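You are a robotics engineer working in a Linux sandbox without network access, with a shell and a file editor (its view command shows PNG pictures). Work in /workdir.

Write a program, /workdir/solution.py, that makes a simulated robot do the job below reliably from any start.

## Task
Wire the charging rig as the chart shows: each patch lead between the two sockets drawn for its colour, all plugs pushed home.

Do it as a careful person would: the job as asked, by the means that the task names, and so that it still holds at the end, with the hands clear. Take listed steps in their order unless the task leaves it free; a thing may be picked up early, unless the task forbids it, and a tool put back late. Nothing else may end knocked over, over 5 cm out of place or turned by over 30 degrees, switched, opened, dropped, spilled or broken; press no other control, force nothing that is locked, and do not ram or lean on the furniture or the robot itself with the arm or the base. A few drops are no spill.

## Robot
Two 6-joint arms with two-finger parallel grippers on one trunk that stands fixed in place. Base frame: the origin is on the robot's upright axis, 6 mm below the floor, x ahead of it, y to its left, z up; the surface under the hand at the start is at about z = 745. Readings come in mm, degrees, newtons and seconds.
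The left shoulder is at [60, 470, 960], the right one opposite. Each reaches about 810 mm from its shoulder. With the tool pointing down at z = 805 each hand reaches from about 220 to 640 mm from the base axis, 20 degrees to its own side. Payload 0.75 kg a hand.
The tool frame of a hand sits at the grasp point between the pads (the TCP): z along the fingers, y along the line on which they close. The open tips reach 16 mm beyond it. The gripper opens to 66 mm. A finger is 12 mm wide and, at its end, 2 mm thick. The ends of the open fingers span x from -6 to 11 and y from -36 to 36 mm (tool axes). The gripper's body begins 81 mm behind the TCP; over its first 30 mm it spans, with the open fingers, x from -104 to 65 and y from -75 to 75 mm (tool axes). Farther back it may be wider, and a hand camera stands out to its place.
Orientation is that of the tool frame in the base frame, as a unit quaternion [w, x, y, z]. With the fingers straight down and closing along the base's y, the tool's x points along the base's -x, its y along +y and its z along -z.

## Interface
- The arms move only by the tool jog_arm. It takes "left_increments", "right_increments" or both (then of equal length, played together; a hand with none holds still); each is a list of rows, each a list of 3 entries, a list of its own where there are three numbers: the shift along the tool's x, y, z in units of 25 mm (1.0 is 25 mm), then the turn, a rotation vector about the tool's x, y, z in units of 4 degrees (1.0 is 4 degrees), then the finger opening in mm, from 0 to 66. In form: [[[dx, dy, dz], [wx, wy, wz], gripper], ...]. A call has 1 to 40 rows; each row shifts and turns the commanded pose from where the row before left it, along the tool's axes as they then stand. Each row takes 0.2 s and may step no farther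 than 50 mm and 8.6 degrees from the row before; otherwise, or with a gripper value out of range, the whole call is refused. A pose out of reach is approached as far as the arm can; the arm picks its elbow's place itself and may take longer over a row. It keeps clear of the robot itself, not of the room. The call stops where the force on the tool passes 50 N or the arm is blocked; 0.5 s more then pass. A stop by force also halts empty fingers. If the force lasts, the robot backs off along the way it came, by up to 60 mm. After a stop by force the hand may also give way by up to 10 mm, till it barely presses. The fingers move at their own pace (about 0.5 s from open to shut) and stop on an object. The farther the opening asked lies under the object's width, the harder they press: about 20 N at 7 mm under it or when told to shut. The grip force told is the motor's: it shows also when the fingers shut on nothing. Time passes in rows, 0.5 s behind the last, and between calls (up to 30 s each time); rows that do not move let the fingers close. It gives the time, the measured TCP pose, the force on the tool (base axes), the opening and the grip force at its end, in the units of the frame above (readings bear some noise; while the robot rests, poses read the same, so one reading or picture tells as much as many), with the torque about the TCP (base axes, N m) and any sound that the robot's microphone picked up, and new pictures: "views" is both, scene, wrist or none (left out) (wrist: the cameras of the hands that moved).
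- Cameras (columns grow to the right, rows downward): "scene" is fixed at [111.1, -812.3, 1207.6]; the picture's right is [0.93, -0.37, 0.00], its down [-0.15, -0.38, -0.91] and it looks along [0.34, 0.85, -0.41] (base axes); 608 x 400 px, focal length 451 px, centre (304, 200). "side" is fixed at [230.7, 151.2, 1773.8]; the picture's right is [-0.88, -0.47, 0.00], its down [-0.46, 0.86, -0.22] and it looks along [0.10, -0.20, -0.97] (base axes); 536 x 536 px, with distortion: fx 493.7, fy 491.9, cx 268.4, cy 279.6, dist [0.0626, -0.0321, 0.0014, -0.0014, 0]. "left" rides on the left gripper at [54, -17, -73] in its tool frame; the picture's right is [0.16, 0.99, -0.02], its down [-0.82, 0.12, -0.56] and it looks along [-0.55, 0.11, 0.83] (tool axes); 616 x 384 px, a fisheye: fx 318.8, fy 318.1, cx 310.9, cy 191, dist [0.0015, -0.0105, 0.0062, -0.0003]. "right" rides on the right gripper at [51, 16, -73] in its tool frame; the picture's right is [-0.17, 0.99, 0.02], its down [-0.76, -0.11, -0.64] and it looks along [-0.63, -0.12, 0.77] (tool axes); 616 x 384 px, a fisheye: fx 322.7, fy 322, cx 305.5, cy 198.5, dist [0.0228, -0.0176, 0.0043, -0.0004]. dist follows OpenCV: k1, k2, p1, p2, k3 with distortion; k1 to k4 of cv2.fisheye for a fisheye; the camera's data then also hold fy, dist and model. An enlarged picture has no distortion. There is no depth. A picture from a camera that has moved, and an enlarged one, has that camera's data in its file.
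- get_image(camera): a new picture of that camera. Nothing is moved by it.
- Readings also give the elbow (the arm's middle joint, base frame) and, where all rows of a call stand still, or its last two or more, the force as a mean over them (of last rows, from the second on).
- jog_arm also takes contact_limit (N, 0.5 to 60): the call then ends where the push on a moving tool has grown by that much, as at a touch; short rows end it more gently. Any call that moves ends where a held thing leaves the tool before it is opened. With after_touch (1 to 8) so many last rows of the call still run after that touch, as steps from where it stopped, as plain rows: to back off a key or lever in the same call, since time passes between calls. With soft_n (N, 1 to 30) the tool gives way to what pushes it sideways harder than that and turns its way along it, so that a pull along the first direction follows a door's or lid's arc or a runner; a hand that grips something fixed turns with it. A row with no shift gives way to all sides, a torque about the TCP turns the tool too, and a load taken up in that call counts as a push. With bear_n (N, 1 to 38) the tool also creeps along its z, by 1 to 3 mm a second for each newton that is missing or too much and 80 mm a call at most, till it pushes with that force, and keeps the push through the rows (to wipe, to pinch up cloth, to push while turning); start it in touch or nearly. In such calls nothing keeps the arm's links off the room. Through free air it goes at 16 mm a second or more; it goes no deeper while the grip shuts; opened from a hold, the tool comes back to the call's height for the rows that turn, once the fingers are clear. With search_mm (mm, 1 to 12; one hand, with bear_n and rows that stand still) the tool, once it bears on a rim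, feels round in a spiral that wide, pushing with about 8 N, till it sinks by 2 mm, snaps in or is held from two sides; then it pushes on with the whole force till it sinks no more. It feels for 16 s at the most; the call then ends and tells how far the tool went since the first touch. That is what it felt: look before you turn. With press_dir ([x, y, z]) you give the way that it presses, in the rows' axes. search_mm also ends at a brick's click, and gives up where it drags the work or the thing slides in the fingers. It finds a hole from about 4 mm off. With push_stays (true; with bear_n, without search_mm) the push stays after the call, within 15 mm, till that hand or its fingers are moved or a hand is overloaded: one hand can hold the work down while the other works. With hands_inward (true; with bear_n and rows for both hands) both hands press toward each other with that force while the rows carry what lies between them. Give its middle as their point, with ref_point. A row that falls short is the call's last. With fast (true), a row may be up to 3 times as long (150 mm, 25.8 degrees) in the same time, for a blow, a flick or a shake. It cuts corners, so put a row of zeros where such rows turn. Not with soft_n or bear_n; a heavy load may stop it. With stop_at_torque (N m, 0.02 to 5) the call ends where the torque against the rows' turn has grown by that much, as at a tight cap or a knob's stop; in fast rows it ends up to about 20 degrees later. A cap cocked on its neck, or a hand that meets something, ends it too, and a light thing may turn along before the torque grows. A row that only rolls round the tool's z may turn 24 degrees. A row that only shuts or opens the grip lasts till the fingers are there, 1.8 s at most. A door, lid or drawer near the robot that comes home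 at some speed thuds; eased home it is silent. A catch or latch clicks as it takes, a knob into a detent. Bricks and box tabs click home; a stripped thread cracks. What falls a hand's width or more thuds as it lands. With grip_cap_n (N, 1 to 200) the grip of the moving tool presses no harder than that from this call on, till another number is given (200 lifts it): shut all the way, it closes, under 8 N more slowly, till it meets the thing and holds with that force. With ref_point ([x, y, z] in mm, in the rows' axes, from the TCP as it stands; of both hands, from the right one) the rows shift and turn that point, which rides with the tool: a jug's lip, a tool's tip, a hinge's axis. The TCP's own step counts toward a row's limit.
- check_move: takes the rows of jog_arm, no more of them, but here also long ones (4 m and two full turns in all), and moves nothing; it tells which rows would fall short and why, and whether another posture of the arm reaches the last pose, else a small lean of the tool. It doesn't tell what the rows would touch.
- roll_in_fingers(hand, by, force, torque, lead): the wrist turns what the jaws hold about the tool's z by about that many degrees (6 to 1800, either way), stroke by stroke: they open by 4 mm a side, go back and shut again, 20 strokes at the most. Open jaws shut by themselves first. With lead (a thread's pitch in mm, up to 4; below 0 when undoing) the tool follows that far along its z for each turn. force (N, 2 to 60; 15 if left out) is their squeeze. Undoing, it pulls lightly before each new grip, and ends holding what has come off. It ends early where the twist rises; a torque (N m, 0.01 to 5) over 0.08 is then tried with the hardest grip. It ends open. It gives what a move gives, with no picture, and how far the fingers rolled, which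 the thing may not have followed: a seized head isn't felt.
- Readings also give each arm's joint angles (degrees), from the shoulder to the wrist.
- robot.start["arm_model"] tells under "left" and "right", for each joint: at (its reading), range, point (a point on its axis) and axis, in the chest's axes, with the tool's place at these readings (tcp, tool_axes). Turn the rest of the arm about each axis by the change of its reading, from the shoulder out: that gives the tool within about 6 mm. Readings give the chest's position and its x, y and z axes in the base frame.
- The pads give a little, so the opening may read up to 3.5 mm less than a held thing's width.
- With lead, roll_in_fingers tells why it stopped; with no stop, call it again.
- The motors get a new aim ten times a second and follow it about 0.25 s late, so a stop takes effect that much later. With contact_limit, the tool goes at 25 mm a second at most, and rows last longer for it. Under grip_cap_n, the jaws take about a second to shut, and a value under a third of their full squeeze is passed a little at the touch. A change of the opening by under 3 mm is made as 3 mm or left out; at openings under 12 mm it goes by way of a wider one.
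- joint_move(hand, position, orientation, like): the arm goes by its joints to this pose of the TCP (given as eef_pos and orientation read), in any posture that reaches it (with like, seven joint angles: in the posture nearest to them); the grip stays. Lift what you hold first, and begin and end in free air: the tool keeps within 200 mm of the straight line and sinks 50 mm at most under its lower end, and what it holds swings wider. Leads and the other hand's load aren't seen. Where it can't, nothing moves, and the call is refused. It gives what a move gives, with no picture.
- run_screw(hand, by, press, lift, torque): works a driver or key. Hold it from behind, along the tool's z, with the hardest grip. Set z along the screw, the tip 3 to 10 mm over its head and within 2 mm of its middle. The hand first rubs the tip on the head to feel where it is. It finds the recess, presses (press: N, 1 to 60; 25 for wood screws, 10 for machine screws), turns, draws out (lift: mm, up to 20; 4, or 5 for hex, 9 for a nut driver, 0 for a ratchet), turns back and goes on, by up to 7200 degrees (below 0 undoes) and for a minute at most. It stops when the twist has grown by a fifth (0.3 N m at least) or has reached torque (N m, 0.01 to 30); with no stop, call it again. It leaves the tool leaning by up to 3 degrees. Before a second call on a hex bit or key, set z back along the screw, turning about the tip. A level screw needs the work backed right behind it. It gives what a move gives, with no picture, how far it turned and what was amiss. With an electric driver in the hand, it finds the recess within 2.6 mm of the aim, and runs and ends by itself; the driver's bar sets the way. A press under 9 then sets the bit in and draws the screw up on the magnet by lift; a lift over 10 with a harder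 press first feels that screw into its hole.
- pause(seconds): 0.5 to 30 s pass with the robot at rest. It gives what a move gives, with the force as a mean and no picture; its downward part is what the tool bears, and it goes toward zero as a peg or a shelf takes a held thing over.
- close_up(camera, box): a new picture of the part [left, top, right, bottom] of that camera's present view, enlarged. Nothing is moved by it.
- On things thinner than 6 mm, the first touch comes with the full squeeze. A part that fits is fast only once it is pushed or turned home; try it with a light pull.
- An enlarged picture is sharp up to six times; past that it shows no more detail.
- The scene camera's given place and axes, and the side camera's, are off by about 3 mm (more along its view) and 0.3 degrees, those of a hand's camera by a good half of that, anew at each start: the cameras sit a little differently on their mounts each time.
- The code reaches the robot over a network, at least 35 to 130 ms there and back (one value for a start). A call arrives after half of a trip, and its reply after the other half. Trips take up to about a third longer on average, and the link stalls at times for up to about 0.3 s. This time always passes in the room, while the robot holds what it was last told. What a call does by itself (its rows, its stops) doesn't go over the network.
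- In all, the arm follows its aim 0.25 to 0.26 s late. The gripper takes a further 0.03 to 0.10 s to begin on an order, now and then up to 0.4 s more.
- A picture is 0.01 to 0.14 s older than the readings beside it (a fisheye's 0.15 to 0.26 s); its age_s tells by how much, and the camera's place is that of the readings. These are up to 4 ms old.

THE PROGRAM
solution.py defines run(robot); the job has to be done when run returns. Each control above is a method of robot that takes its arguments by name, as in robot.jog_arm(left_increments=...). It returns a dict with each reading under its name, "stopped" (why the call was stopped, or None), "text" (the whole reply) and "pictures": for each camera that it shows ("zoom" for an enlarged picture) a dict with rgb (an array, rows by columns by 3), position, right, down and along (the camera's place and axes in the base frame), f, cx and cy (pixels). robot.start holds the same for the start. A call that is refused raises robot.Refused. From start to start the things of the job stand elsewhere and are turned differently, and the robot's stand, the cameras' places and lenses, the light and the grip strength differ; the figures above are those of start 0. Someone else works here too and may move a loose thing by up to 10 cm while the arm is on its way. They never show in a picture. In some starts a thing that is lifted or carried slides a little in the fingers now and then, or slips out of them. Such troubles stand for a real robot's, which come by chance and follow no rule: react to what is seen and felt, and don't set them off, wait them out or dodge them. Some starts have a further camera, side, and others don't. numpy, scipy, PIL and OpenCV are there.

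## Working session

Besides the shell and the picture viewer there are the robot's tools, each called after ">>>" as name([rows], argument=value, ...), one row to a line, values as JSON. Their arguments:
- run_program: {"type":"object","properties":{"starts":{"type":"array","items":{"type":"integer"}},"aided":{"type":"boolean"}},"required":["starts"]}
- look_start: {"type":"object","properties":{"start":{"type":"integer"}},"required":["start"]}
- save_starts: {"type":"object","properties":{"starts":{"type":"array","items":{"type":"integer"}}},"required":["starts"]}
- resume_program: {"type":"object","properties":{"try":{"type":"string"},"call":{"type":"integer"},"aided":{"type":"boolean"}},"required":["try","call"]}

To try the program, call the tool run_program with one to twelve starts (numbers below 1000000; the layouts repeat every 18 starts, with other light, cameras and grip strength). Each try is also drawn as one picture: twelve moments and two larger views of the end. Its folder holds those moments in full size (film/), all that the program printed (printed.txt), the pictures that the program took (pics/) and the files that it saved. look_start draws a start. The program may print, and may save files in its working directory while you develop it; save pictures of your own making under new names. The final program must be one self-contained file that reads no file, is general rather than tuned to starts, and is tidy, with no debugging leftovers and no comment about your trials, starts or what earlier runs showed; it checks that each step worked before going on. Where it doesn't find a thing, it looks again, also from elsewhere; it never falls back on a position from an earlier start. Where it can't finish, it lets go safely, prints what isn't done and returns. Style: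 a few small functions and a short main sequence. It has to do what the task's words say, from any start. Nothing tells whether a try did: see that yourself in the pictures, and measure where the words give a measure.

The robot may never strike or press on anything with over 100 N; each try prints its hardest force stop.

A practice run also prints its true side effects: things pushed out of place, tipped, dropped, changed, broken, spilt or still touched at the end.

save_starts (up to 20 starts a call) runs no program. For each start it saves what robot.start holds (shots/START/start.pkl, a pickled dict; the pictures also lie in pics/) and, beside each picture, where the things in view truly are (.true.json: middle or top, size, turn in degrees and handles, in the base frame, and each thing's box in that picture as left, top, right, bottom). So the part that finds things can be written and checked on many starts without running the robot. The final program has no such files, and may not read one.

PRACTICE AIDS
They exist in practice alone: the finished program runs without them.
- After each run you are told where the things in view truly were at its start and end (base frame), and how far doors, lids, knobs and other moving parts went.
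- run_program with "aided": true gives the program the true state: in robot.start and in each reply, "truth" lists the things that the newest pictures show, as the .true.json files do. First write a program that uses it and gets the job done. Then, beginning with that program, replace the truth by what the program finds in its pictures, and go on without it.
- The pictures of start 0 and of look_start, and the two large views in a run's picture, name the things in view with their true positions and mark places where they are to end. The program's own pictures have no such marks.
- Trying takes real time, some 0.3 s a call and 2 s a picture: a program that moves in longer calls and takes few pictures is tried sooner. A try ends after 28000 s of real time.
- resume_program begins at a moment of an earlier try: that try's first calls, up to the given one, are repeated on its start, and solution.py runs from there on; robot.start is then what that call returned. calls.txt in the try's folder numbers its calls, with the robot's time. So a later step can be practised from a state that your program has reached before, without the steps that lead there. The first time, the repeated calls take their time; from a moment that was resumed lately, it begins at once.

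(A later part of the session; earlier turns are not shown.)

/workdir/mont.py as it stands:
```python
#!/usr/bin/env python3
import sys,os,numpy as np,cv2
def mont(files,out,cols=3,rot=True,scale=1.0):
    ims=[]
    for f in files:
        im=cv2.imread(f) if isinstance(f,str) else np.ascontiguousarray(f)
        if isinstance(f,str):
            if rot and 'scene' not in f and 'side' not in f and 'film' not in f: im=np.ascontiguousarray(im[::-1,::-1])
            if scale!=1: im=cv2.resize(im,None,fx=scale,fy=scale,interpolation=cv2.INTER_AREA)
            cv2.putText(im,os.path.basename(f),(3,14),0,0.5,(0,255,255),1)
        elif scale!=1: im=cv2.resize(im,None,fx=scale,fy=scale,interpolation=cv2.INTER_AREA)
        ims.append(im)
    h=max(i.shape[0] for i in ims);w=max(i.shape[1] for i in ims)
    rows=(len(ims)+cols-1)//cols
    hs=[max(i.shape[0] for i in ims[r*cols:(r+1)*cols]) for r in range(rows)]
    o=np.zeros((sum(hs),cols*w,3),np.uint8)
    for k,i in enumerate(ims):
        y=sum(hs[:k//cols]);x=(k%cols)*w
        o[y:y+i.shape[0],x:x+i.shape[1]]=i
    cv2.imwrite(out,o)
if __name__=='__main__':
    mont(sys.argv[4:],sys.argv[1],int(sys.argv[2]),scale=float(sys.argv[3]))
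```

```bash
cd /workdir && cat > solution.py <<'EOF'
import numpy as np, pickle
from scipy.spatial.transform import Rotation as Rot
np.set_printoptions(precision=1,suppress=True,linewidth=200)
DOWN=np.diag([-1.,1,-1])
def ori(yaw,tilt,roll=0):
    return Rot.from_euler('ZXY',[yaw,roll,-tilt],degrees=True).as_matrix()@DOWN
def pose(r,h):
    q=r[h+'_orientation']
    return np.array(r[h+'_eef_pos']),Rot.from_quat(list(q[1:])+[q[0]]).as_matrix()
def run(robot):
    log=[('start',None,robot.start)]
    cmd={h:pose(robot.start,h) for h in ('left','right')}
    def go(h,p,R,g=66,step=30,**kw):
        p=np.array(p,float);p0,R0=cmd[h]
        rv=Rot.from_matrix(R0.T@R).as_rotvec()
        n=int(max(1,np.ceil(np.linalg.norm(p-p0)/step),np.ceil(np.degrees(np.linalg.norm(rv))/6)))
        rows=[]
        for i in range(n):
            Ri=R0@Rot.from_rotvec(rv*i/n).as_matrix()
            rows.append([list(Ri.T@(p-p0)/n/25),list(np.degrees(rv)/n/4),g])
        rows+=[[[0,0,0],[0,0,0],g]]*3
        r=robot.jog_arm(**{h+'_increments':rows},**kw)
        cmd[h]=(p,R)
        pm,Rm=pose(r,h)
        print(h,r['t'],'cmd',p,'err',pm-p,np.degrees(Rot.from_matrix(Rm@R.T).as_rotvec()),'F',r[h+'_ft_force'],r['stopped'],r[h+'_joint angles'])
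        log.append((h,(p,R),r))
        return r
    y0=np.mean([t['centre'][1] for t in robot.start['truth'] if 'lead' in t['name']])
    rng=np.random.default_rng(1)
    go('right',[350,-450,1000],ori(0,10))
    for h,s in (('left',1),('right',-1)):
        for k in range(30):
            y=y0+s*rng.uniform(-60,260);z=rng.uniform(800,920) if k%2 else rng.uniform(795,820)
            go(h,[rng.uniform(400,480),y,z],ori(rng.uniform(-25,25)-(y-y0)/20,rng.uniform(0,32),rng.uniform(-5,5)),views='wrist')
        go(h,[350,s*450,1000],ori(0,10))
    for c in ('scene','side'):
        log.append((c,None,robot.get_image(camera=c)))
    pickle.dump(log,open('log.pkl','wb'))
EOF
```

```text
(no output)
```

>>> run_program(starts=[5,8,11], aided=true)

```text
start 5: the program ran to its end; ended at 156 s after 65 calls; force stops 0; side effects: none; picture: runs/003_start5/film.png
truly, at the start (base frame, mm): red patch lead middle [376.0, 189.0, 744.0]; red patch plug middle [452.0, 258.0, 747.0], turned -62.0 degrees; red patch plug middle [475.0, 212.0, 747.0], turned -61.0 degrees; yellow patch lead middle [290.0, 322.0, 744.0]; yellow patch plug middle [375.0, 386.0, 747.0], turned -67.0 degrees; yellow patch plug middle [395.0, 339.0, 747.0], turned -67.0 degrees; purple patch lead middle [381.0, -66.0, 744.0]; purple patch plug middle [454.0, 4.0, 747.0], turned -61.0 degrees; purple patch plug middle [479.0, -42.0, 747.0], turned -61.0 degrees; black patch lead middle [306.0, 78.0, 744.0]; black patch plug middle [396.0, 109.0, 747.0], turned -85.0 degrees; black patch plug middle [420.0, 61.0, 747.0], turned -94.0 degrees; blue patch lead middle [294.0, -218.0, 745.0]; blue patch plug middle [396.0, -211.0, 747.0], turned -98.0 degrees; blue patch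 plug middle [387.0, -257.0, 747.0], turned -100.0 degrees; green patch lead middle [368.0, -162.0, 744.0]
truly, at the end (base frame, mm): red patch lead middle [376.0, 189.0, 744.0]; red patch plug middle [452.0, 258.0, 747.0], turned -62.0 degrees; red patch plug middle [475.0, 212.0, 747.0], turned -61.0 degrees; yellow patch lead middle [290.0, 322.0, 744.0]; yellow patch plug middle [375.0, 386.0, 747.0], turned -67.0 degrees; yellow patch plug middle [395.0, 339.0, 747.0], turned -67.0 degrees; purple patch lead middle [381.0, -66.0, 744.0]; purple patch plug middle [454.0, 4.0, 747.0], turned -61.0 degrees; purple patch plug middle [479.0, -42.0, 747.0], turned -61.0 degrees; black patch lead middle [306.0, 78.0, 744.0]; black patch plug middle [396.0, 109.0, 747.0], turned -85.0 degrees; black patch plug middle [420.0, 61.0, 747.0], turned -94.0 degrees; blue patch lead middle [294.0, -218.0, 745.0]; blue patch plug middle [396.0, -211.0, 747.0], turned -98.0 degrees; blue patch plug middle [387.0, -257.0, 747.0], turned -100.0 degrees; green patch lead middle [368.0, -162.0, 744.0]
180.6  796.5] err [ 21.8 -38.9  82.6] [ -2.2 -10.2   7.6] F [5.2, 4.6, -3.2] None [37.0, 10.6, 0.0, 120.1, -20.1, 18.7, 11.3]
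right 116.9 cmd [427.1  41.5 846.4] err [-13.6 -40.1  85.2] [ -1.8 -11.4   7.6] F [-5.7, -11.6, -1.2] None [60.2, 40.9, 0.0, 55.9, -22.6, 70.6, 39.1]
right 119.9 cmd [ 409.3 -212.7  810.6] err [ 23.8 -36.6  83.6] [-2.3 -9.8  7.7] F [6.2, 5.3, -1.6] None [39.6, 12.9, 0.0, 110.4, -29.3, 44.4, 57.9]
right 122.3 cmd [ 402.6 -118.3  874. ] err [ -1.  -43.9  72. ] [-3.1 -9.8  7.4] F [0.5, -0.1, -3.4] None [47.0, 6.1, 0.0, 111.2, -21.0, 33.6, 30.7]
right 125.1 cmd [ 413.1 -130.7  812.3] err [ 11.6 -39.   91.2] [ -1.4 -11.2   8.1] F [-6.3, -5.1, -0.1] None [42.2, 19.3, 0.0, 95.6, -8.2, 52.5, 54.2]
right 127.7 cmd [ 428.  -122.8  913.6] err [ -7.1 -36.2  76.4] [-2.8 -9.7  7.2] F [-0.8, -1.5, -4.2] None [46.0, 19.3, 0.0, 78.2, -12.8, 76.5, 21.0]
right 130.1 cmd [444.6  -4.8 808.8] err [ -3.3 -39.7  91.8] [ -2.1 -10.9   7.3] F [-5.4, -7.8, -0.1] None [54.5, 36.9, 0.0, 68.9, -21.6, 60.3, 53.9]
right 132.9 cmd [ 467.  -225.5  855. ] err [ 19.1 -28.2  92. ] [-2.  -9.8  7.8] F [8.1, 5.2, 0.2] None [32.2, 14.5, 0.0, 95.8, -16.1, 52.4, 41.9]
right 135.5 cmd [ 431.9 -114.7  801.3] err [ 15.  -37.6  97.9] [ -1.6 -11.3   7.2] F [-0.6, -1.3, 2.0] None [43.0, 17.8, 0.0, 103.4, -17.7, 31.3, 18.1]
right 138.5 cmd [416.9  62.9 806.3] err [ -8.2 -41.8  84.5] [ -2.  -11.1   7.9] F [-4.3, -13.5, -0.5] None [67.6, 54.2, 0.0, 45.4, -43.4, 79.3, 87.1]
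right 140.7 cmd [451.2 -33.2 796.5] err [  2.  -35.2  73.2] [ -2.9 -10.    7.9] F [5.7, 7.0, -2.4] None [50.2, 46.6, 0.0, 54.8, -13.5, 76.9, 65.3]
right 142.5 cmd [464.4  -3.1 869.2] err [-15.3 -32.4  69.5] [-3.7 -9.2  7.5] F [0.3, 0.3, -2.9] None [53.2, 41.5, 0.0, 51.7, -15.4, 76.0, 58.1]
right 145.1 cmd [ 464.5 -154.9  798.2] err [ 15.8 -32.   87.6] [-2.4 -9.7  7.6] F [8.5, 5.7, -0.9] None [36.4, 26.8, 0.0, 87.1, -7.7, 53.7, 6.7]
right 147.7 cmd [439.5  20.9 829.2] err [ -9.8 -37.8  89.7] [ -1.6 -10.9   7.5] F [-5.8, -10.0, -0.9] None [57.7, 38.8, 0.0, 62.5, -23.0, 64.5, 56.0]
right 149.7 cmd [422.2  15.6 814.5] err [ -5.4 -41.2  66.9] [ -3.2 -10.1   7.2] F [5.5, 8.7, -0.9] None [57.9, 36.9, 0.0, 73.2, -24.0, 54.9, 39.7]
right 151.5 cmd [430.1  28.  858.2] err [-15.2 -38.3  86.8] [ -1.8 -11.2   7.5] F [-5.6, -10.9, -1.5] None [60.6, 39.2, 0.0, 57.2, -26.1, 72.5, 52.0]
right 156.1 cmd [ 350. -450. 1000.] err [ 20.4 -40.2  77.9] [ -0.7 -10.1   7.6] F [1.0, 0.1, -4.4] None [-5.8, -21.9, 0.0, 111.0, 3.5, 71.2, -14.1]

start 8: the program ran to its end; ended at 153 s after 65 calls; force stops 0; side effects: none; picture: runs/003_start8/film.png
truly, at the start (base frame, mm): red patch lead middle [340.0, 157.0, 747.0]; red patch plug middle [434.0, 202.0, 749.0], turned -78.0 degrees; red patch plug middle [442.0, 149.0, 749.0], turned -79.0 degrees; yellow patch lead middle [444.0, 318.0, 746.0]; yellow patch plug middle [539.0, 366.0, 749.0], turned -77.0 degrees; yellow patch plug middle [551.0, 315.0, 749.0], turned -77.0 degrees; purple patch lead middle [368.0, -17.0, 746.0]; purple patch plug middle [465.0, -48.0, 749.0], turned -122.0 degrees; purple patch plug middle [437.0, -92.0, 749.0], turned -122.0 degrees; black patch lead middle [383.0, 93.0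, 746.0]; black patch plug middle [491.0, 94.0, 749.0], turned -104.0 degrees; black patch plug middle [479.0, 43.0, 749.0], turned -103.0 degrees; blue patch lead middle [322.0, -272.0, 747.0]; blue patch plug middle [414.0, -224.0, 750.0], turned -76.0 degrees; blue patch plug middle [425.0, -276.0, 749.0], turned -77.0 degrees; green patch lead middle [390.0, -234.0, 746.0]
truly, at the end (base frame, mm): red patch lead middle [340.0, 157.0, 747.0]; red patch plug middle [434.0, 202.0, 749.0], turned -78.0 degrees; red patch plug middle [442.0, 149.0, 749.0], turned -79.0 degrees; yellow patch lead middle [444.0, 318.0, 746.0]; yellow patch plug middle [539.0, 366.0, 749.0], turned -77.0 degrees; yellow patch plug middle [551.0, 315.0, 749.0], turned -77.0 degrees; purple patch lead middle [368.0, -17.0, 746.0]; purple patch plug middle [465.0, -48.0, 749.0], turned -122.0 degrees; purple patch plug middle [437.0, -92.0, 749.0], turned -122.0 degrees; black patch lead middle [383.0, 93.0, 746.0]; black patch plug middle [491.0, 94.0, 749.0], turned -104.0 degrees; black patch plug middle [479.0, 43.0, 749.0], turned -103.0 degrees; blue patch lead middle [322.0, -272.0, 747.0]; blue patch plug middle [414.0, -224.0, 750.0], turned -76.0 degrees; blue patch plug middle [425.0, -276.0, 749.0], turned -77.0 degrees; green patch lead middle [390.0, -234.0, 746.0]
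 29.2 -26.8  96.4] [ -2.2 -10.4   9.3] F [6.6, 5.5, -1.7] None [35.4, 9.4, 0.0, 118.6, -14.2, 20.6, 2.6]
right 114.5 cmd [427.1  25.2 846.4] err [-13.3 -28.7  98.8] [ -1.6 -11.7   9.2] F [-6.2, -12.4, -1.9] None [59.8, 38.7, 0.0, 57.2, -22.4, 70.4, 36.9]
right 117.5 cmd [ 409.3 -229.1  810.6] err [ 30.1 -25.1  98.8] [ -2.2 -10.3   9.2] F [6.1, 5.5, -1.4] None [38.4, 11.3, 0.0, 109.4, -27.8, 45.3, 53.6]
right 119.8 cmd [ 402.6 -134.7  874. ] err [  2.8 -31.1  85.8] [ -3.1 -10.3   8.8] F [0.1, -0.5, -4.4] None [45.9, 4.8, 0.0, 110.2, -18.6, 35.0, 25.9]
right 122.6 cmd [ 413.1 -147.   812.3] err [ 16.6 -26.6 106.2] [ -1.3 -11.8   9.2] F [-6.4, -5.1, -1.3] None [41.4, 18.1, 0.0, 94.5, -8.1, 54.2, 51.8]
right 125.1 cmd [ 428.  -139.1  913.6] err [ -3.5 -24.8  91.6] [ -2.3 -10.5   8.7] F [-1.0, -1.2, -3.9] None [45.1, 18.1, 0.0, 77.3, -12.5, 77.4, 18.3]
right 127.5 cmd [444.6 -21.2 808.8] err [ -1.7 -25.7 106.8] [ -2.1 -11.5   8.9] F [-6.4, -8.8, 0.2] None [54.3, 35.2, 0.0, 69.0, -21.5, 60.8, 51.7]
right 130.4 cmd [ 467.  -241.8  855. ] err [ 20.4 -15.5 105.8] [ -2.3 -10.1   9.1] F [6.3, 4.1, -0.9] None [31.6, 13.3, 0.0, 94.8, -15.4, 54.0, 39.1]
right 133.0 cmd [ 431.9 -131.   801.3] err [ 19.1 -24.6 115. ] [ -1.  -12.1   8.3] F [0.8, 1.0, 2.8] None [42.1, 15.9, 0.0, 103.0, -15.8, 32.2, 14.4]
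right 135.9 cmd [416.9  46.6 806.3] err [ -9.1 -30.1  96.8] [ -1.8 -11.6   9.1] F [-5.5, -13.9, -1.1] None [67.6, 51.0, 0.0, 49.4, -44.1, 77.7, 86.9]
right 138.1 cmd [451.2 -49.6 796.5] err [  2.3 -24.7  85.3] [ -3.2 -10.1   9.5] F [-1.4, -0.6, -3.7] None [49.9, 44.8, 0.0, 55.8, -13.7, 77.5, 63.3]
right 139.8 cmd [464.4 -19.5 869.2] err [-13.7 -21.6  83.4] [ -3.5 -10.    8.9] F [-0.3, -1.9, -4.5] None [52.8, 39.7, 0.0, 52.6, -15.5, 76.1, 56.2]
right 142.4 cmd [ 464.5 -171.2  798.2] err [ 21.8 -18.3 100.8] [ -2.2 -10.1   8.8] F [8.0, 7.8, -1.3] None [35.6, 26.1, 0.0, 85.5, -7.1, 55.3, 4.2]
right 145.0 cmd [439.5   4.5 829.2] err [ -8.7 -27.  106.1] [ -1.4 -11.6   9.1] F [-6.0, -10.2, -1.6] None [57.3, 36.2, 0.0, 64.1, -23.1, 64.0, 53.9]
right 146.9 cmd [422.2  -0.7 814.5] err [ -3.6 -28.8  81.9] [ -3.  -10.6   8.8] F [6.0, 10.0, -1.4] None [57.4, 34.9, 0.0, 74.0, -23.5, 55.0, 37.2]
right 148.7 cmd [430.1  11.7 858.2] err [-15.4 -28.  102. ] [ -1.5 -11.9   8.9] F [-6.9, -11.0, -1.8] None [60.4, 36.6, 0.0, 59.1, -26.2, 72.0, 50.3]
right 153.3 cmd [ 350. -450. 1000.] err [ 28.6 -32.4  90.9] [ -0.6 -10.5   9.1] F [1.2, 0.2, -4.8] None [-4.4, -20.6, 0.0, 107.5, 3.5, 73.0, -13.9]

start 11: the program ran to its end; ended at 157 s after 65 calls; force stops 1, the hardest at 50 N; side effects: none; picture: runs/003_start11/film.png
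truly, at the start (base frame, mm): red patch lead middle [351.0, 244.0, 747.0]; red patch plug middle [431.0, 305.0, 750.0], turned -68.0 degrees; red patch plug middle [451.0, 257.0, 750.0], turned -68.0 degrees; yellow patch lead middle [354.0, 520.0, 747.0]; yellow patch plug middle [458.0, 506.0, 750.0], turned -112.0 degrees; yellow patch plug middle [439.0, 458.0, 750.0], turned -112.0 degrees; purple patch lead middle [371.0, 86.0, 747.0]; purple patch plug middle [471.0, 117.0, 750.0], turned -106.0 degrees; purple patch plug middle [457.0, 67.0, 750.0], turned -106.0 degrees; black patch lead middle [255.0, 183.0, 747.0]; black patch plug middle [358.0, 159.0, 750.0], turned -116.0 degrees; black patch plug middle [334.0, 113.0, 750.0], turned -118.0 degrees; blue patch lead middle [309.0, -172.0, 747.0]; blue patch plug middle [396.0, -122.0, 750.0], turned -75.0 degrees; blue patch plug middle [409.0, -172.0, 750.0], turned -75.0 degrees; green patch lead middle [313.0, -79.0, 747.0]
truly, at the end (base frame, mm): red patch lead middle [351.0, 244.0, 747.0]; red patch plug middle [431.0, 305.0, 750.0], turned -68.0 degrees; red patch plug middle [451.0, 257.0, 750.0], turned -68.0 degrees; yellow patch lead middle [354.0, 520.0, 747.0]; yellow patch plug middle [458.0, 506.0, 750.0], turned -112.0 degrees; yellow patch plug middle [439.0, 458.0, 750.0], turned -112.0 degrees; purple patch lead middle [371.0, 86.0, 747.0]; purple patch plug middle [471.0, 117.0, 750.0], turned -106.0 degrees; purple patch plug middle [457.0, 67.0, 750.0], turned -106.0 degrees; black patch lead middle [255.0, 183.0, 747.0]; black patch plug middle [358.0, 159.0, 750.0], turned -116.0 degrees; black patch plug middle [334.0, 113.0, 750.0], turned -118.0 degrees; blue patch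 lead middle [309.0, -172.0, 747.0]; blue patch plug middle [396.0, -122.0, 750.0], turned -75.0 degrees; blue patch plug middle [409.0, -172.0, 750.0], turned -75.0 degrees; green patch lead middle [313.0, -79.0, 747.0]
13.8 cmd [407.4 -74.1 796.5] err [  33.5 -155.1   56.5] [-0.7  1.8 15.8] F [6.7, 4.7, -2.4] None [29.4, 17.4, 0.0, 112.1, 13.4, 29.8, -30.6]
right 116.6 cmd [427.1 148.  846.4] err [ -21.7 -158.8   68.9] [-0.2 -0.  15.7] F [-5.8, -10.8, -1.6] None [56.2, 40.4, 0.0, 57.4, -9.5, 71.7, 24.2]
right 119.6 cmd [ 409.3 -106.2  810.6] err [  41.4 -150.6   57.9] [-0.7  1.8 15.7] F [8.4, 4.8, -1.6] None [32.9, 19.5, 0.0, 102.9, -13.0, 48.4, 31.9]
right 122.0 cmd [402.6 -11.8 874. ] err [  19.2 -159.8   54. ] [-1.5  2.2 15.1] F [1.1, 0.1, -3.1] None [38.0, 12.1, 0.0, 103.3, 5.1, 42.0, -1.8]
right 124.8 cmd [413.1 -24.2 812.3] err [  21.2 -152.2   70.8] [-0.4  0.2 15.9] F [-7.9, -4.4, -0.8] None [37.2, 26.4, 0.0, 87.3, 2.5, 62.3, 36.3]
right 127.4 cmd [428.  -16.3 913.6] err [  21.3 -151.6   71.4] [-0.3  0.2 15.4] F [-1.5, -1.7, 1.3] None [39.2, 26.6, 0.0, 66.6, -3.5, 85.2, 3.9]
right 129.8 cmd [444.6 101.7 808.8] err [ -10.9 -153.6   71.2] [-0.3  0.3 15.5] F [-3.9, -5.9, 0.7] None [50.6, 38.5, 0.0, 67.6, -7.7, 62.8, 36.7]
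right 132.6 cmd [ 467. -119.  855.] err [  47.1 -135.7   53. ] [-0.6  2.  15.5] F [5.1, 2.8, -3.3] None [26.9, 26.2, 0.0, 83.0, -4.3, 61.3, 22.8]
right 135.2 cmd [431.9  -8.2 801.3] err [  20.3 -151.6   64.7] [-0.4  1.  15.2] F [2.7, 2.0, 0.4] None [36.9, 24.2, 0.0, 97.0, 5.7, 39.6, -11.3]
right 138.2 cmd [416.9 169.4 806.3] err [ -28.4 -161.3   69.5] [-0.4  0.1 15.8] F [-5.0, -11.2, -0.1] None [65.8, 47.0, 0.0, 57.6, -33.0, 71.8, 78.0]
right 140.4 cmd [451.2  73.3 796.5] err [  -6.4 -145.8   69.2] [-0.2  0.2 15.8] F [-9.5, -9.3, -1.2] None [47.5, 48.7, 0.0, 50.7, -4.3, 82.9, 52.0]
right 142.2 cmd [464.4 103.4 869.2] err [ -12.8 -147.4   45.2] [-2.   2.1 15.3] F [0.2, -0.1, -3.3] None [48.8, 46.4, 0.0, 45.8, -4.1, 81.9, 44.2]
right 144.8 cmd [464.5 -48.4 798.2] err [  24.  -137.7   50.6] [-1.   2.1 15.2] F [8.8, 7.1, -2.3] None [32.7, 36.6, 0.0, 76.3, 2.3, 63.9, -8.9]
right 147.4 cmd [439.5 127.4 829.2] err [ -18.4 -155.7   69.6] [-0.1  0.4 15.6] F [-5.7, -9.6, -0.4] None [53.7, 39.0, 0.0, 63.3, -9.4, 65.8, 39.8]
right 149.4 cmd [422.2 122.1 814.5] err [ -17.3 -160.3   50. ] [-1.6  1.4 15.1] F [7.6, 8.6, -2.3] None [53.9, 36.7, 0.0, 74.1, -8.2, 56.4, 21.1]
right 151.2 cmd [430.1 134.5 858.2] err [ -18.4 -156.2   70.6] [-0.3  0.3 15.4] F [-6.2, -10.4, -2.0] None [56.3, 39.1, 0.0, 57.6, -13.3, 73.5, 36.9]
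right 156.7 cmd [ 350. -450. 1000.] err [ 139.6 -156.3   69.4] [ 0.6 -0.2 15.3] F [-8.7, 3.5, -4.1] None [-20.4, 12.7, 0.0, 72.3, 6.4, 87.1, -35.6]
```

```bash
cd /workdir; python3 -c "
from dev import *
for s in (5,8,11):
  L=pickle.load(open(f'runs/003_start{s}/log.pkl','rb'))
  prev={}
  for k,(h,c,r) in enumerate(L):
    if c is None: continue
    e=pose(r,h)[0]-c[0]
    ex=[l for l in r['text'].split('\n') if not l.startswith(('left_','right_','chest','t:','left joints allow','right joints allow'))]
    if ex or r['stopped'] or np.linalg.norm(e-prev.get(h,0))>30 and np.linalg.norm(prev.get(h,0))<20: print(s,k,h,c[0],e,r[h+'_joint angles'],r['stopped'],ex)
    prev[h]=e
"; head -34 runs/003_start5/printed.txt
```

```text
5 10 left [454.66  11.17 815.49] [3.34 4.33 3.11] [51.1, 70.0, 0.0, 18.1, -7.0, 91.5, 64.9] None ['left hand out of reach, approached as far as the arm can: row 5 (row 5: joint 2 at its end (1 is at the shoulder); short by 6.0 mm and 1.0 degrees)']
5 38 right [443.2   59.77 915.54] [  1.4  -23.47  -5.94] [56.6, 64.3, 0.0, 13.6, -12.2, 88.9, 44.9] None ['right hand out of reach, approached as far as the arm can: row 10 (row 10: the arm is stretched; short by 24.0 mm and 1.0 degrees)']
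5 39 right [453.98  72.99 799.67] [-11.98 -33.79  93.93] [56.4, 66.0, 0.0, 13.0, -10.5, 88.5, 45.9] None ['right hand out of reach, approached as far as the arm can: row 1 (row 1: the arm is stretched; short by 10.0 mm and 1.0 degrees)']
8 10 left [454.66  -5.16 815.49] [ 2.74 17.76  5.11] [51.6, 70.4, 0.0, 16.8, -7.9, 91.8, 63.4] None ['left hand out of reach, approached as far as the arm can: row 5 (row 5: joint 2 at its end (1 is at the shoulder); short by 17.0 mm and 3.0 degrees)']
8 38 right [443.2   43.43 915.54] [ 0.2  -9.43 -3.04] [56.4, 62.3, 0.0, 16.8, -11.6, 87.9, 44.3] None ['right hand out of reach, approached as far as the arm can: row 10 (row 10: the arm is stretched; short by 10.0 mm and 0.0 degrees)']
8 39 right [453.98  56.65 799.67] [-12.18 -19.55 105.93] [56.4, 63.2, 0.0, 16.2, -10.7, 87.6, 44.8] None ['right hand out of reach, approached as far as the arm can: row 1 (row 1: the arm is stretched; short by 19.0 mm and 3.0 degrees)']
11 16 left [466.04 336.34 796.57] [-3.84  0.36 25.73] [16.3, 20.3, 0.0, 112.6, 7.5, 34.6, -13.3] stopped in row 6 (left hand): the force on the tool passed its limit at 50 N (the readings are from after the stop); the commanded pose is now the measured one ['stops so far: 1, the hardest at 50 N', 'stopped in row 6 (left hand): the force on the tool passed its limit at 50 N (the readings are from after the stop); the commanded pose is now the measured one']
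11 17 left [431.7  291.56 821.43] [-6.4   2.74 17.17] [24.9, 17.2, 0.0, 112.8, 2.6, 41.5, -7.3] None ['stops so far: 1, the hardest at 50 N']
11 18 left [430.43 104.23 810.83] [ 3.27  1.97 33.87] [51.6, 34.5, 0.0, 84.2, -24.7, 53.2, 80.3] None ['stops so far: 1, the hardest at 50 N']
11 19 left [464.82 347.88 875.86] [-5.02 -0.48 21.14] [15.2, 8.4, 0.0, 114.2, 6.1, 39.4, -4.9] None ['stops so far: 1, the hardest at 50 N']
11 20 left [420.55 389.1  801.08] [-5.75 -3.9  32.12] [12.7, 11.0, 0.0, 124.5, 2.3, 33.4, -20.9] None ['stops so far: 1, the hardest at 50 N']
11 21 left [430.1  293.66 815.44] [-5.5   1.64 30.06] [28.8, 11.5, 0.0, 123.7, -16.4, 23.8, 33.2] None ['stops so far: 1, the hardest at 50 N']
11 22 left [458.12 258.02 815.99] [-2.72  2.78 31.41] [29.4, 19.4, 0.0, 108.5, -5.5, 36.4, 23.1] None ['stops so far: 1, the hardest at 50 N']
11 23 left [422.7  105.45 824.39] [ 5.4   1.75 32.31] [47.6, 33.1, 0.0, 81.8, -9.4, 56.8, 46.5] None ['stops so far: 1, the hardest at 50 N']
11 24 left [463.29 381.27 814.37] [-6.99 -0.77 22.03] [17.4, 14.7, 0.0, 119.9, -19.5, 29.9, 35.1] None ['stops so far: 1, the hardest at 50 N']
11 25 left [406.17 291.01 860.04] [-5.67  1.89 17.36] [26.9, 9.8, 0.0, 114.6, 1.4, 47.9, 20.2] None ['stops so far: 1, the hardest at 50 N']
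11 26 left [423.6  232.27 814.63] [-3.2   2.33 30.97] [38.0, 17.5, 0.0, 112.5, -18.0, 35.8, 62.7] None ['stops so far: 1, the hardest at 50 N']
11 27 left [423.62 379.12 848.2 ] [-9.82 -1.02 20.8 ] [16.3, 10.0, 0.0, 116.2, -4.1, 50.3, 25.9] None ['stops so far: 1, the hardest at 50 N']
11 28 left [418.55 130.44 804.81] [ 4.25  4.56 32.79] [48.3, 34.8, 0.0, 83.2, -15.9, 61.1, 74.8] None ['stops so far: 1, the hardest at 50 N']
11 29 left [441.72 270.42 883.23] [-3.22  3.78 18.97] [31.2, 12.5, 0.0, 106.1, -10.7, 50.6, 22.6] None ['stops so far: 1, the hardest at 50 N']
11 30 left [460.66 134.72 819.71] [ 4.54  7.48 36.39] [43.8, 29.4, 0.0, 90.8, -18.5, 43.2, 50.9] None ['stops so far: 1, the hardest at 50 N']
11 31 left [401.34 192.41 860.46] [ 2.46  1.89 21.54] [48.3, 12.8, 0.0, 115.9, -40.9, 34.2, 78.8] None ['stops so far: 1, the hardest at 50 N']
11 32 left [ 350.  450. 1000.] [-15.4  -3.5  15.6] [5.1, -21.9, 0.0, 121.2, -0.3, 70.3, 7.5] None ['stops so far: 1, the hardest at 50 N']
11 33 right [416.74 -49.1  806.07] [-3.14  0.8   2.93] [50.4, 49.9, 0.0, 59.4, -1.2, 70.9, 21.9] None ['stops so far: 1, the hardest at 50 N']
11 34 right [ 467.92 -129.35  831.46] [ -6.12   2.75 -16.86] [43.8, 33.3, 0.0, 93.5, -16.5, 32.6, 38.0] None ['stops so far: 1, the hardest at 50 N']
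11 35 right [402.12  74.27 814.02] [  7.58 -18.07  23.78] [59.7, 67.8, 0.0, 19.6, -10.5, 83.7, 57.7] None ['right hand out of reach, approached as far as the arm can: row 8 (row 8: joint 2 at its end (1 is at the shoulder); short by 26.0 mm and 3.0 degrees)', 'stops so far: 1, the hardest at 50 N']
11 36 right [444.96 149.49 826.7 ] [-32.96 -89.59  24.9 ] [59.8, 67.8, 0.0, 17.1, -10.9, 84.6, 58.0] None ['right hand out of reach, approached as far as the arm can: row 1 (row 1: joint 2 at its end (1 is at the shoulder); short by 28.0 mm and 5.0 degrees)', 'stops so far: 1, the hardest at 50 N']
11 37 right [448.15 -85.27 813.31] [-10.75 -96.43 -25.81] [40.5, 33.6, 0.0, 96.6, -11.3, 41.7, 38.6] None ['stops so far: 1, the hardest at 50 N']
11 38 right [443.2  166.27 915.54] [ -17.6  -139.87  -27.14] [54.0, 64.9, 0.0, 14.9, -1.2, 93.2, 35.7] None ['right hand out of reach, approached as far as the arm can: row 9 (row 9: the arm is stretched; short by 17.0 mm and 1.0 degrees)', 'stops so far: 1, the hardest at 50 N']
11 39 right [453.98 179.49 799.67] [ -31.98 -148.69   71.53] [54.1, 65.9, 0.0, 16.2, 0.2, 91.5, 37.1] None ['right hand out of reach, approached as far as the arm can: row 1 (row 1: the arm is stretched; short by 11.0 mm and 1.0 degrees)', 'stops so far: 1, the hardest at 50 N']
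11 40 right [411.52 140.94 861.24] [ -19.72 -164.54   51.16] [56.1, 42.2, 0.0, 54.0, -7.8, 80.6, 31.1] None ['stops so far: 1, the hardest at 50 N']
11 41 right [415.34 175.62 799.37] [ -28.44 -163.12   73.63] [58.1, 42.4, 0.0, 62.1, -7.3, 62.4, 46.0] None ['stops so far: 1, the hardest at 50 N']
11 42 right [ 453.73 -115.    895.59] [  47.47 -138.8    57.31] [23.4, 11.9, 0.0, 100.3, 10.4, 40.5, -29.3] None ['stops so far: 1, the hardest at 50 N']
11 43 right [407.49 152.54 804.01] [ -23.39 -163.44   69.39] [57.4, 43.9, 0.0, 58.4, -7.7, 72.8, 39.5] None ['stops so far: 1, the hardest at 50 N']
11 44 right [459.28  98.07 811.73] [ -13.38 -148.37   48.87] [51.8, 40.8, 0.0, 68.3, -14.9, 58.9, 32.6] None ['stops so far: 1, the hardest at 50 N']
11 45 right [412.51  52.9  812.13] [  -0.21 -158.7    51.77] [47.4, 38.9, 0.0, 69.3, -3.9, 75.7, 34.4] None ['stops so far: 1, the hardest at 50 N']
11 46 right [437.06 121.07 849.76] [ -13.96 -152.57   71.04] [53.1, 41.4, 0.0, 54.1, -8.0, 76.8, 18.9] None ['stops so far: 1, the hardest at 50 N']
11 47 right [407.44 -74.06 796.55] [  33.46 -155.14   56.45] [29.4, 17.4, 0.0, 112.1, 13.4, 29.8, -30.6] None ['stops so far: 1, the hardest at 50 N']
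11 48 right [427.14 148.04 846.41] [ -21.74 -158.84   68.89] [56.2, 40.4, 0.0, 57.4, -9.5, 71.7, 24.2] None ['stops so far: 1, the hardest at 50 N']
11 49 right [ 409.34 -106.24  810.56] [  41.36 -150.56   57.94] [32.9, 19.5, 0.0, 102.9, -13.0, 48.4, 31.9] None ['stops so far: 1, the hardest at 50 N']
11 50 right [402.57 -11.83 873.97] [  19.23 -159.77   54.03] [38.0, 12.1, 0.0, 103.3, 5.1, 42.0, -1.8] None ['stops so far: 1, the hardest at 50 N']
11 51 right [413.1  -24.16 812.32] [  21.2  -152.24   70.78] [37.2, 26.4, 0.0, 87.3, 2.5, 62.3, 36.3] None ['stops so far: 1, the hardest at 50 N']
11 52 right [427.95 -16.3  913.63] [  21.35 -151.6    71.37] [39.2, 26.6, 0.0, 66.6, -3.5, 85.2, 3.9] None ['stops so far: 1, the hardest at 50 N']
11 53 right [444.59 101.65 808.76] [ -10.89 -153.55   71.24] [50.6, 38.5, 0.0, 67.6, -7.7, 62.8, 36.7] None ['stops so far: 1, the hardest at 50 N']
11 54 right [ 467.   -119.    854.97] [  47.1  -135.7    53.03] [26.9, 26.2, 0.0, 83.0, -4.3, 61.3, 22.8] None ['stops so far: 1, the hardest at 50 N']
11 55 right [431.94  -8.17 801.25] [  20.26 -151.63   64.75] [36.9, 24.2, 0.0, 97.0, 5.7, 39.6, -11.3] None ['stops so far: 1, the hardest at 50 N']
11 56 right [416.91 169.44 806.26] [ -28.41 -161.34   69.54] [65.8, 47.0, 0.0, 57.6, -33.0, 71.8, 78.0] None ['stops so far: 1, the hardest at 50 N']
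11 57 right [451.2   73.26 796.46] [  -6.4  -145.76   69.24] [47.5, 48.7, 0.0, 50.7, -4.3, 82.9, 52.0] None ['stops so far: 1, the hardest at 50 N']
11 58 right [464.44 103.36 869.16] [ -12.84 -147.36   45.24] [48.8, 46.4, 0.0, 45.8, -4.1, 81.9, 44.2] None ['stops so far: 1, the hardest at 50 N']
11 59 right [464.51 -48.37 798.17] [  23.99 -137.73   50.63] [32.7, 36.6, 0.0, 76.3, 2.3, 63.9, -8.9] None ['stops so far: 1, the hardest at 50 N']
11 60 right [439.52 127.38 829.22] [ -18.42 -155.68   69.58] [53.7, 39.0, 0.0, 63.3, -9.4, 65.8, 39.8] None ['stops so far: 1, the hardest at 50 N']
11 61 right [422.23 122.12 814.46] [ -17.33 -160.32   50.04] [53.9, 36.7, 0.0, 74.1, -8.2, 56.4, 21.1] None ['stops so far: 1, the hardest at 50 N']
11 62 right [430.1  134.53 858.22] [ -18.4  -156.23   70.58] [56.3, 39.1, 0.0, 57.6, -13.3, 73.5, 36.9] None ['stops so far: 1, the hardest at 50 N']
11 63 right [ 350. -450. 1000.] [ 139.6 -156.3   69.4] [-20.4, 12.7, 0.0, 72.3, 6.4, 87.1, -35.6] None ['stops so far: 1, the hardest at 50 N']
right 3.6 cmd [ 350. -450. 1000.] err [ 0.9  0.1 -3. ] [0.7 0.9 0.2] F [6.1, 1.8, 1.8] None [3.9, -17.1, 0.0, 120.6, 0.1, 67.6, 3.7]
left 6.6 cmd [411.5 127.6 818.8] err [-3.1 -0.7  2.8] [-0.   0.1 -0.4] F [-4.0, 4.6, 2.5] None [48.0, 33.7, 0.0, 88.0, -10.6, 53.8, 70.8]
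left 9.6 cmd [444.  228.7 849.1] err [-1.5 -0.4 -9.8] [ 0.6  1.1 -0. ] F [7.0, -4.6, -2.9] None [32.0, 18.8, 0.0, 113.5, 1.4, 25.0, -3.2]
left 12.0 cmd [424.3  69.3 814.7] err [1.1 2.1 2.3] [-0.2 -0.2 -0. ] F [-7.2, 8.8, 0.7] None [48.3, 43.9, 0.0, 69.5, -2.5, 62.6, 44.8]
left 13.8 cmd [460.   28.9 831.5] err [0.2 1.6 2.7] [0.1 0.  0.1] F [-4.9, 7.1, 1.0] None [52.3, 51.8, 0.0, 52.3, -14.8, 68.0, 45.0]
left 16.8 cmd [443.3 271.6 813.1] err [ -2.7  -4.2 -10. ] [ 0.2  1.5 -0.1] F [8.2, -4.2, -3.8] None [30.2, 27.8, 0.0, 103.0, -6.5, 46.3, 10.6]
left 19.2 cmd [449.9 129.  813.9] err [-1.1 -1.   4. ] [-0.6 -0.  -0.2] F [-5.2, 6.5, 1.8] None [48.2, 37.7, 0.0, 83.5, -22.9, 53.0, 69.0]
left 21.6 cmd [436.7 -23.5 808.2] err [0.4 0.2 3.5] [ 0.1 -0.1  0.3] F [-7.4, 11.9, 1.6] None [57.5, 56.0, 0.0, 49.5, -17.5, 61.4, 44.2]
left 24.2 cmd [467.2 153.6 831.2] err [ -4.2  -2.7 -12. ] [0.8 1.2 0.1] F [7.3, -7.5, -3.2] None [42.7, 35.5, 0.0, 86.3, -15.1, 49.0, 45.3]
left 26.1 cmd [454.7  11.2 815.5] err [3.3 4.3 3.1] [-0.4 -0.5 -0.9] F [3.3, -3.3, 1.4] None [51.1, 70.0, 0.0, 18.1, -7.0, 91.5, 64.9]
left 28.1 cmd [468.4  25.1 809.8] err [ -3.4  12.4 -22.3] [ 2.1  1.3 -0.8] F [2.1, -3.3, -4.1] None [55.6, 57.3, 0.0, 53.6, -29.5, 65.5, 83.8]
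left 29.7 cmd [451.7  51.5 795.2] err [ -2.3   7.4 -16.5] [ 1.   0.7 -0.3] F [6.2, -9.7, -3.8] None [54.5, 48.2, 0.0, 73.5, -30.8, 49.4, 82.4]
left 31.9 cmd [464.4  32.7 876.7] err [-0.9  4.6  4.2] [-0.3 -0.6 -1. ] F [-10.9, 13.0, -1.1] None [48.6, 56.5, 0.0, 32.8, -4.6, 88.3, 70.3]
left 35.3 cmd [447.2 250.1 805.6] err [ 0.5  5.  -9.3] [ 0.1  1.  -0.8] F [5.9, -4.3, -3.1] None [29.6, 24.0, 0.0, 115.3, -3.8, 20.0, -3.7]
left 37.3 cmd [452.8 228.4 906.3] err [ -2.1   9.  -12.5] [ 0.7  1.  -1.1] F [0.0, -0.9, -5.0] None [30.9, 12.5, 0.0, 110.5, -0.5, 33.5, 7.8]
left 39.3 cmd [466.  229.8 796.6] err [-2.7  4.1  9.1] [-1.  -0.2  1. ] F [-19.8, 9.2, 10.5] None [29.6, 28.4, 0.0, 102.1, 2.9, 36.8, 1.6]
left 41.1 cmd [431.7 185.1 821.4] err [-0.6  8.1 -5.7] [ 0.2  0.5 -0.8] F [-0.4, 0.2, -2.3] None [36.6, 28.7, 0.0, 98.4, 0.6, 45.1, 2.7]
left 43.9 cmd [430.4  -2.3 810.8] err [-0.1  6.2  3.2] [-0.3 -0.2 -0.8] F [-7.4, 12.0, 0.8] None [57.9, 53.8, 0.0, 53.5, -21.3, 65.7, 77.4]
left 46.9 cmd [464.8 241.4 875.9] err [ 1.4  4.1 -9.3] [ 0.2  1.  -0.8] F [7.6, -4.2, -3.6] None [28.7, 19.5, 0.0, 103.9, 0.7, 39.9, 9.1]
left 48.9 cmd [420.5 282.6 801.1] err [5.1 2.3 7.4] [-1.1 -0.9 -1. ] F [0.4, -0.6, 3.9] None [27.3, 21.3, 0.0, 113.9, -1.5, 35.0, -7.0]
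left 51.1 cmd [430.1 187.2 815.4] err [0.9 6.5 2.4] [-0.6 -0.4 -0.7] F [-2.4, 2.6, 2.3] None [40.7, 24.1, 0.0, 109.4, -19.9, 28.1, 44.1]
left 52.7 cmd [458.1 151.5 816. ] err [0.3 4.8 3.5] [-0.5 -0.3 -1. ] F [-7.5, 4.4, 0.8] None [40.1, 32.3, 0.0, 92.0, -7.3, 41.9, 31.0]
left 55.1 cmd [422.7  -1.1 824.4] err [-1.8  7.1  5.1] [-0.4 -0.4 -0.9] F [-8.0, 11.4, 0.7] None [54.8, 51.7, 0.0, 52.5, -8.4, 69.0, 48.4]
left 58.3 cmd [463.3 274.8 814.4] err [-0.4  4.5 -9.3] [ 0.1  0.9 -0.7] F [5.6, -4.6, -3.0] None [31.0, 25.7, 0.0, 108.8, -23.1, 34.0, 47.8]
left 60.3 cmd [406.2 184.5 860. ] err [ -3.5  10.1 -12.4] [ 0.7  1.2 -0.7] F [-0.9, 0.2, -4.1] None [38.8, 22.4, 0.0, 101.8, -0.2, 49.4, 29.8]
left 62.4 cmd [423.6 125.8 814.6] err [-1.3  7.9  3.6] [-0.4 -0.  -0.8] F [-4.2, 5.9, 2.4] None [47.5, 31.2, 0.0, 94.8, -17.2, 42.4, 67.1]
left 64.7 cmd [423.6 272.6 848.2] err [ 0.6  5.7 -6.8] [ 0.1  0.4 -0.8] F [6.3, -3.9, -2.2] None [29.8, 21.2, 0.0, 105.1, -5.1, 52.2, 36.9]
left 67.7 cmd [418.6  23.9 804.8] err [-0.7  7.9  1.8] [-0.1 -0.4 -0.7] F [-7.7, 12.2, 1.1] None [55.5, 54.0, 0.0, 53.0, -14.1, 73.8, 75.3]
left 70.2 cmd [441.7 163.9 883.2] err [ -1.7   5.7 -12.3] [ 0.8  0.9 -0.8] F [7.1, -6.5, -0.7] None [42.1, 26.4, 0.0, 90.6, -11.2, 54.9, 29.9]
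left 72.5 cmd [460.7  28.2 819.7] err [0.9 6.1 4.4] [-0.3 -0.3 -0.8] F [-6.6, 9.0, 1.1] None [51.8, 46.4, 0.0, 65.8, -16.8, 52.8, 52.4]
left 74.5 cmd [401.3  85.9 860.5] err [  1.3   9.1 -10.7] [ 1.2  0.5 -0.8] F [4.9, -7.7, -3.0] None [56.5, 28.0, 0.0, 97.6, -37.5, 40.1, 78.6]
left 78.5 cmd [ 350.  450. 1000.] err [ 1.4  6.4 -9.5] [-0.9  1.1 -0.7] F [1.2, -1.7, -3.4] None [2.3, -16.7, 0.0, 121.5, 0.6, 66.3, 1.5]
right 82.1 cmd [ 416.7 -155.6  806.1] err [-1.4  0.6  4.3] [ 0.6 -0.6 -0.5] F [-4.9, -6.2, 0.7] None [42.4, 34.8, 0.0, 88.0, -2.5, 56.5, 14.9]
right 84.3 cmd [ 467.9 -235.9  831.5] err [-3.1  2.7 -8.1] [-0.3  1.4  0.3] F [6.8, 4.1, -3.2] None [32.1, 22.9, 0.0, 110.9, -11.1, 22.6, 23.2]
```

```bash
cd /workdir && ls runs/003_start11/pics | head -60 | tr '\n' ' '; ls runs/003_start11/film; sed -n 13,18p runs/003_start11/printed.txt; python3 -c "
from dev import *
from mont import mont
ims=[]
for s in (5,11):
  L=pickle.load(open(f'runs/003_start{s}/log.pkl','rb'))
  ims+=[L[k][2]['pictures']['left']['rgb'][::-1,::-1,::-1] for k in (14,15,16)]
import glob
ims+=[cv2.imread(f) for f in sorted(glob.glob('runs/003_start5/film/*.png'))[1:4]+sorted(glob.glob('runs/003_start11/film/*.png'))[1:4]]
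mont(ims,'tmp/m.png')
"
```

```text
000_left.json 000_left.png 000_right.json 000_right.png 000_scene.json 000_scene.png 000_side.json 000_side.png 002_left.json 002_left.png 004_left.json 004_left.png 005_left.json 005_left.png 007_left.json 007_left.png 008_left.json 008_left.png 009_left.json 009_left.png 011_left.json 011_left.png 012_left.json 012_left.png 013_left.json 013_left.png 015_left.json 015_left.png 016_left.json 016_left.png 017_left.json 017_left.png 019_left.json 019_left.png 020_left.json 020_left.png 022_left.json 022_left.png 023_left.json 023_left.png 024_left.json 024_left.png 026_left.json 026_left.png 027_left.json 027_left.png 028_left.json 028_left.png 030_left.json 030_left.png 031_left.json 031_left.png 032_left.json 032_left.png 034_left.json 034_left.png 035_left.json 035_left.png 036_left.json 036_left.png 00_0s.png
01_13s.png
02_27s.png
03_45s.png
04_60s.png
05_72s.png
06_86s.png
07_97s.png
08_109s.png
09_133s.png
10_149s.png
11_157s.png
left 33.2 cmd [464.4 139.2 876.7] err [-0.6  2.6  2.6] [ 0.4 -0.2 -0.2] F [-8.1, 6.7, -0.6] None [40.9, 36.3, 0.0, 70.8, -5.0, 70.7, 64.9]
left 36.6 cmd [447.2 356.6 805.6] err [-0.6 -0.1 -6.7] [ 0.1  1.2 -0.2] F [6.7, -1.3, -3.4] None [14.3, 18.7, 0.0, 124.3, 14.1, 17.2, -34.5]
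left 38.6 cmd [452.8 334.9 906.3] err [-2.6  2.  -8.5] [0.4 1.7 0.1] F [0.0, 0.8, -4.7] None [16.2, 5.7, 0.0, 119.0, 10.0, 33.2, -13.3]
left 40.8 cmd [466.  336.3 796.6] err [-3.8  0.4 25.7] [-1.2 -0.8  2.9] F [-2.8, -0.1, 6.7] stopped in row 6 (left hand): the force on the tool passed its limit at 50 N (the readings are from after the stop); the commanded pose is now the measured one [16.3, 20.3, 0.0, 112.6, 7.5, 34.6, -13.3]
left 42.6 cmd [431.7 291.6 821.4] err [-6.4  2.7 17.2] [-0.2 -0.2  2.4] F [4.0, -1.1, -3.5] None [24.9, 17.2, 0.0, 112.8, 2.6, 41.5, -7.3]
left 45.4 cmd [430.4 104.2 810.8] err [ 3.3  2.  33.9] [-0.6 -1.5  2.2] F [-5.6, 7.4, 0.3] None [51.6, 34.5, 0.0, 84.2, -24.7, 53.2, 80.3]
```

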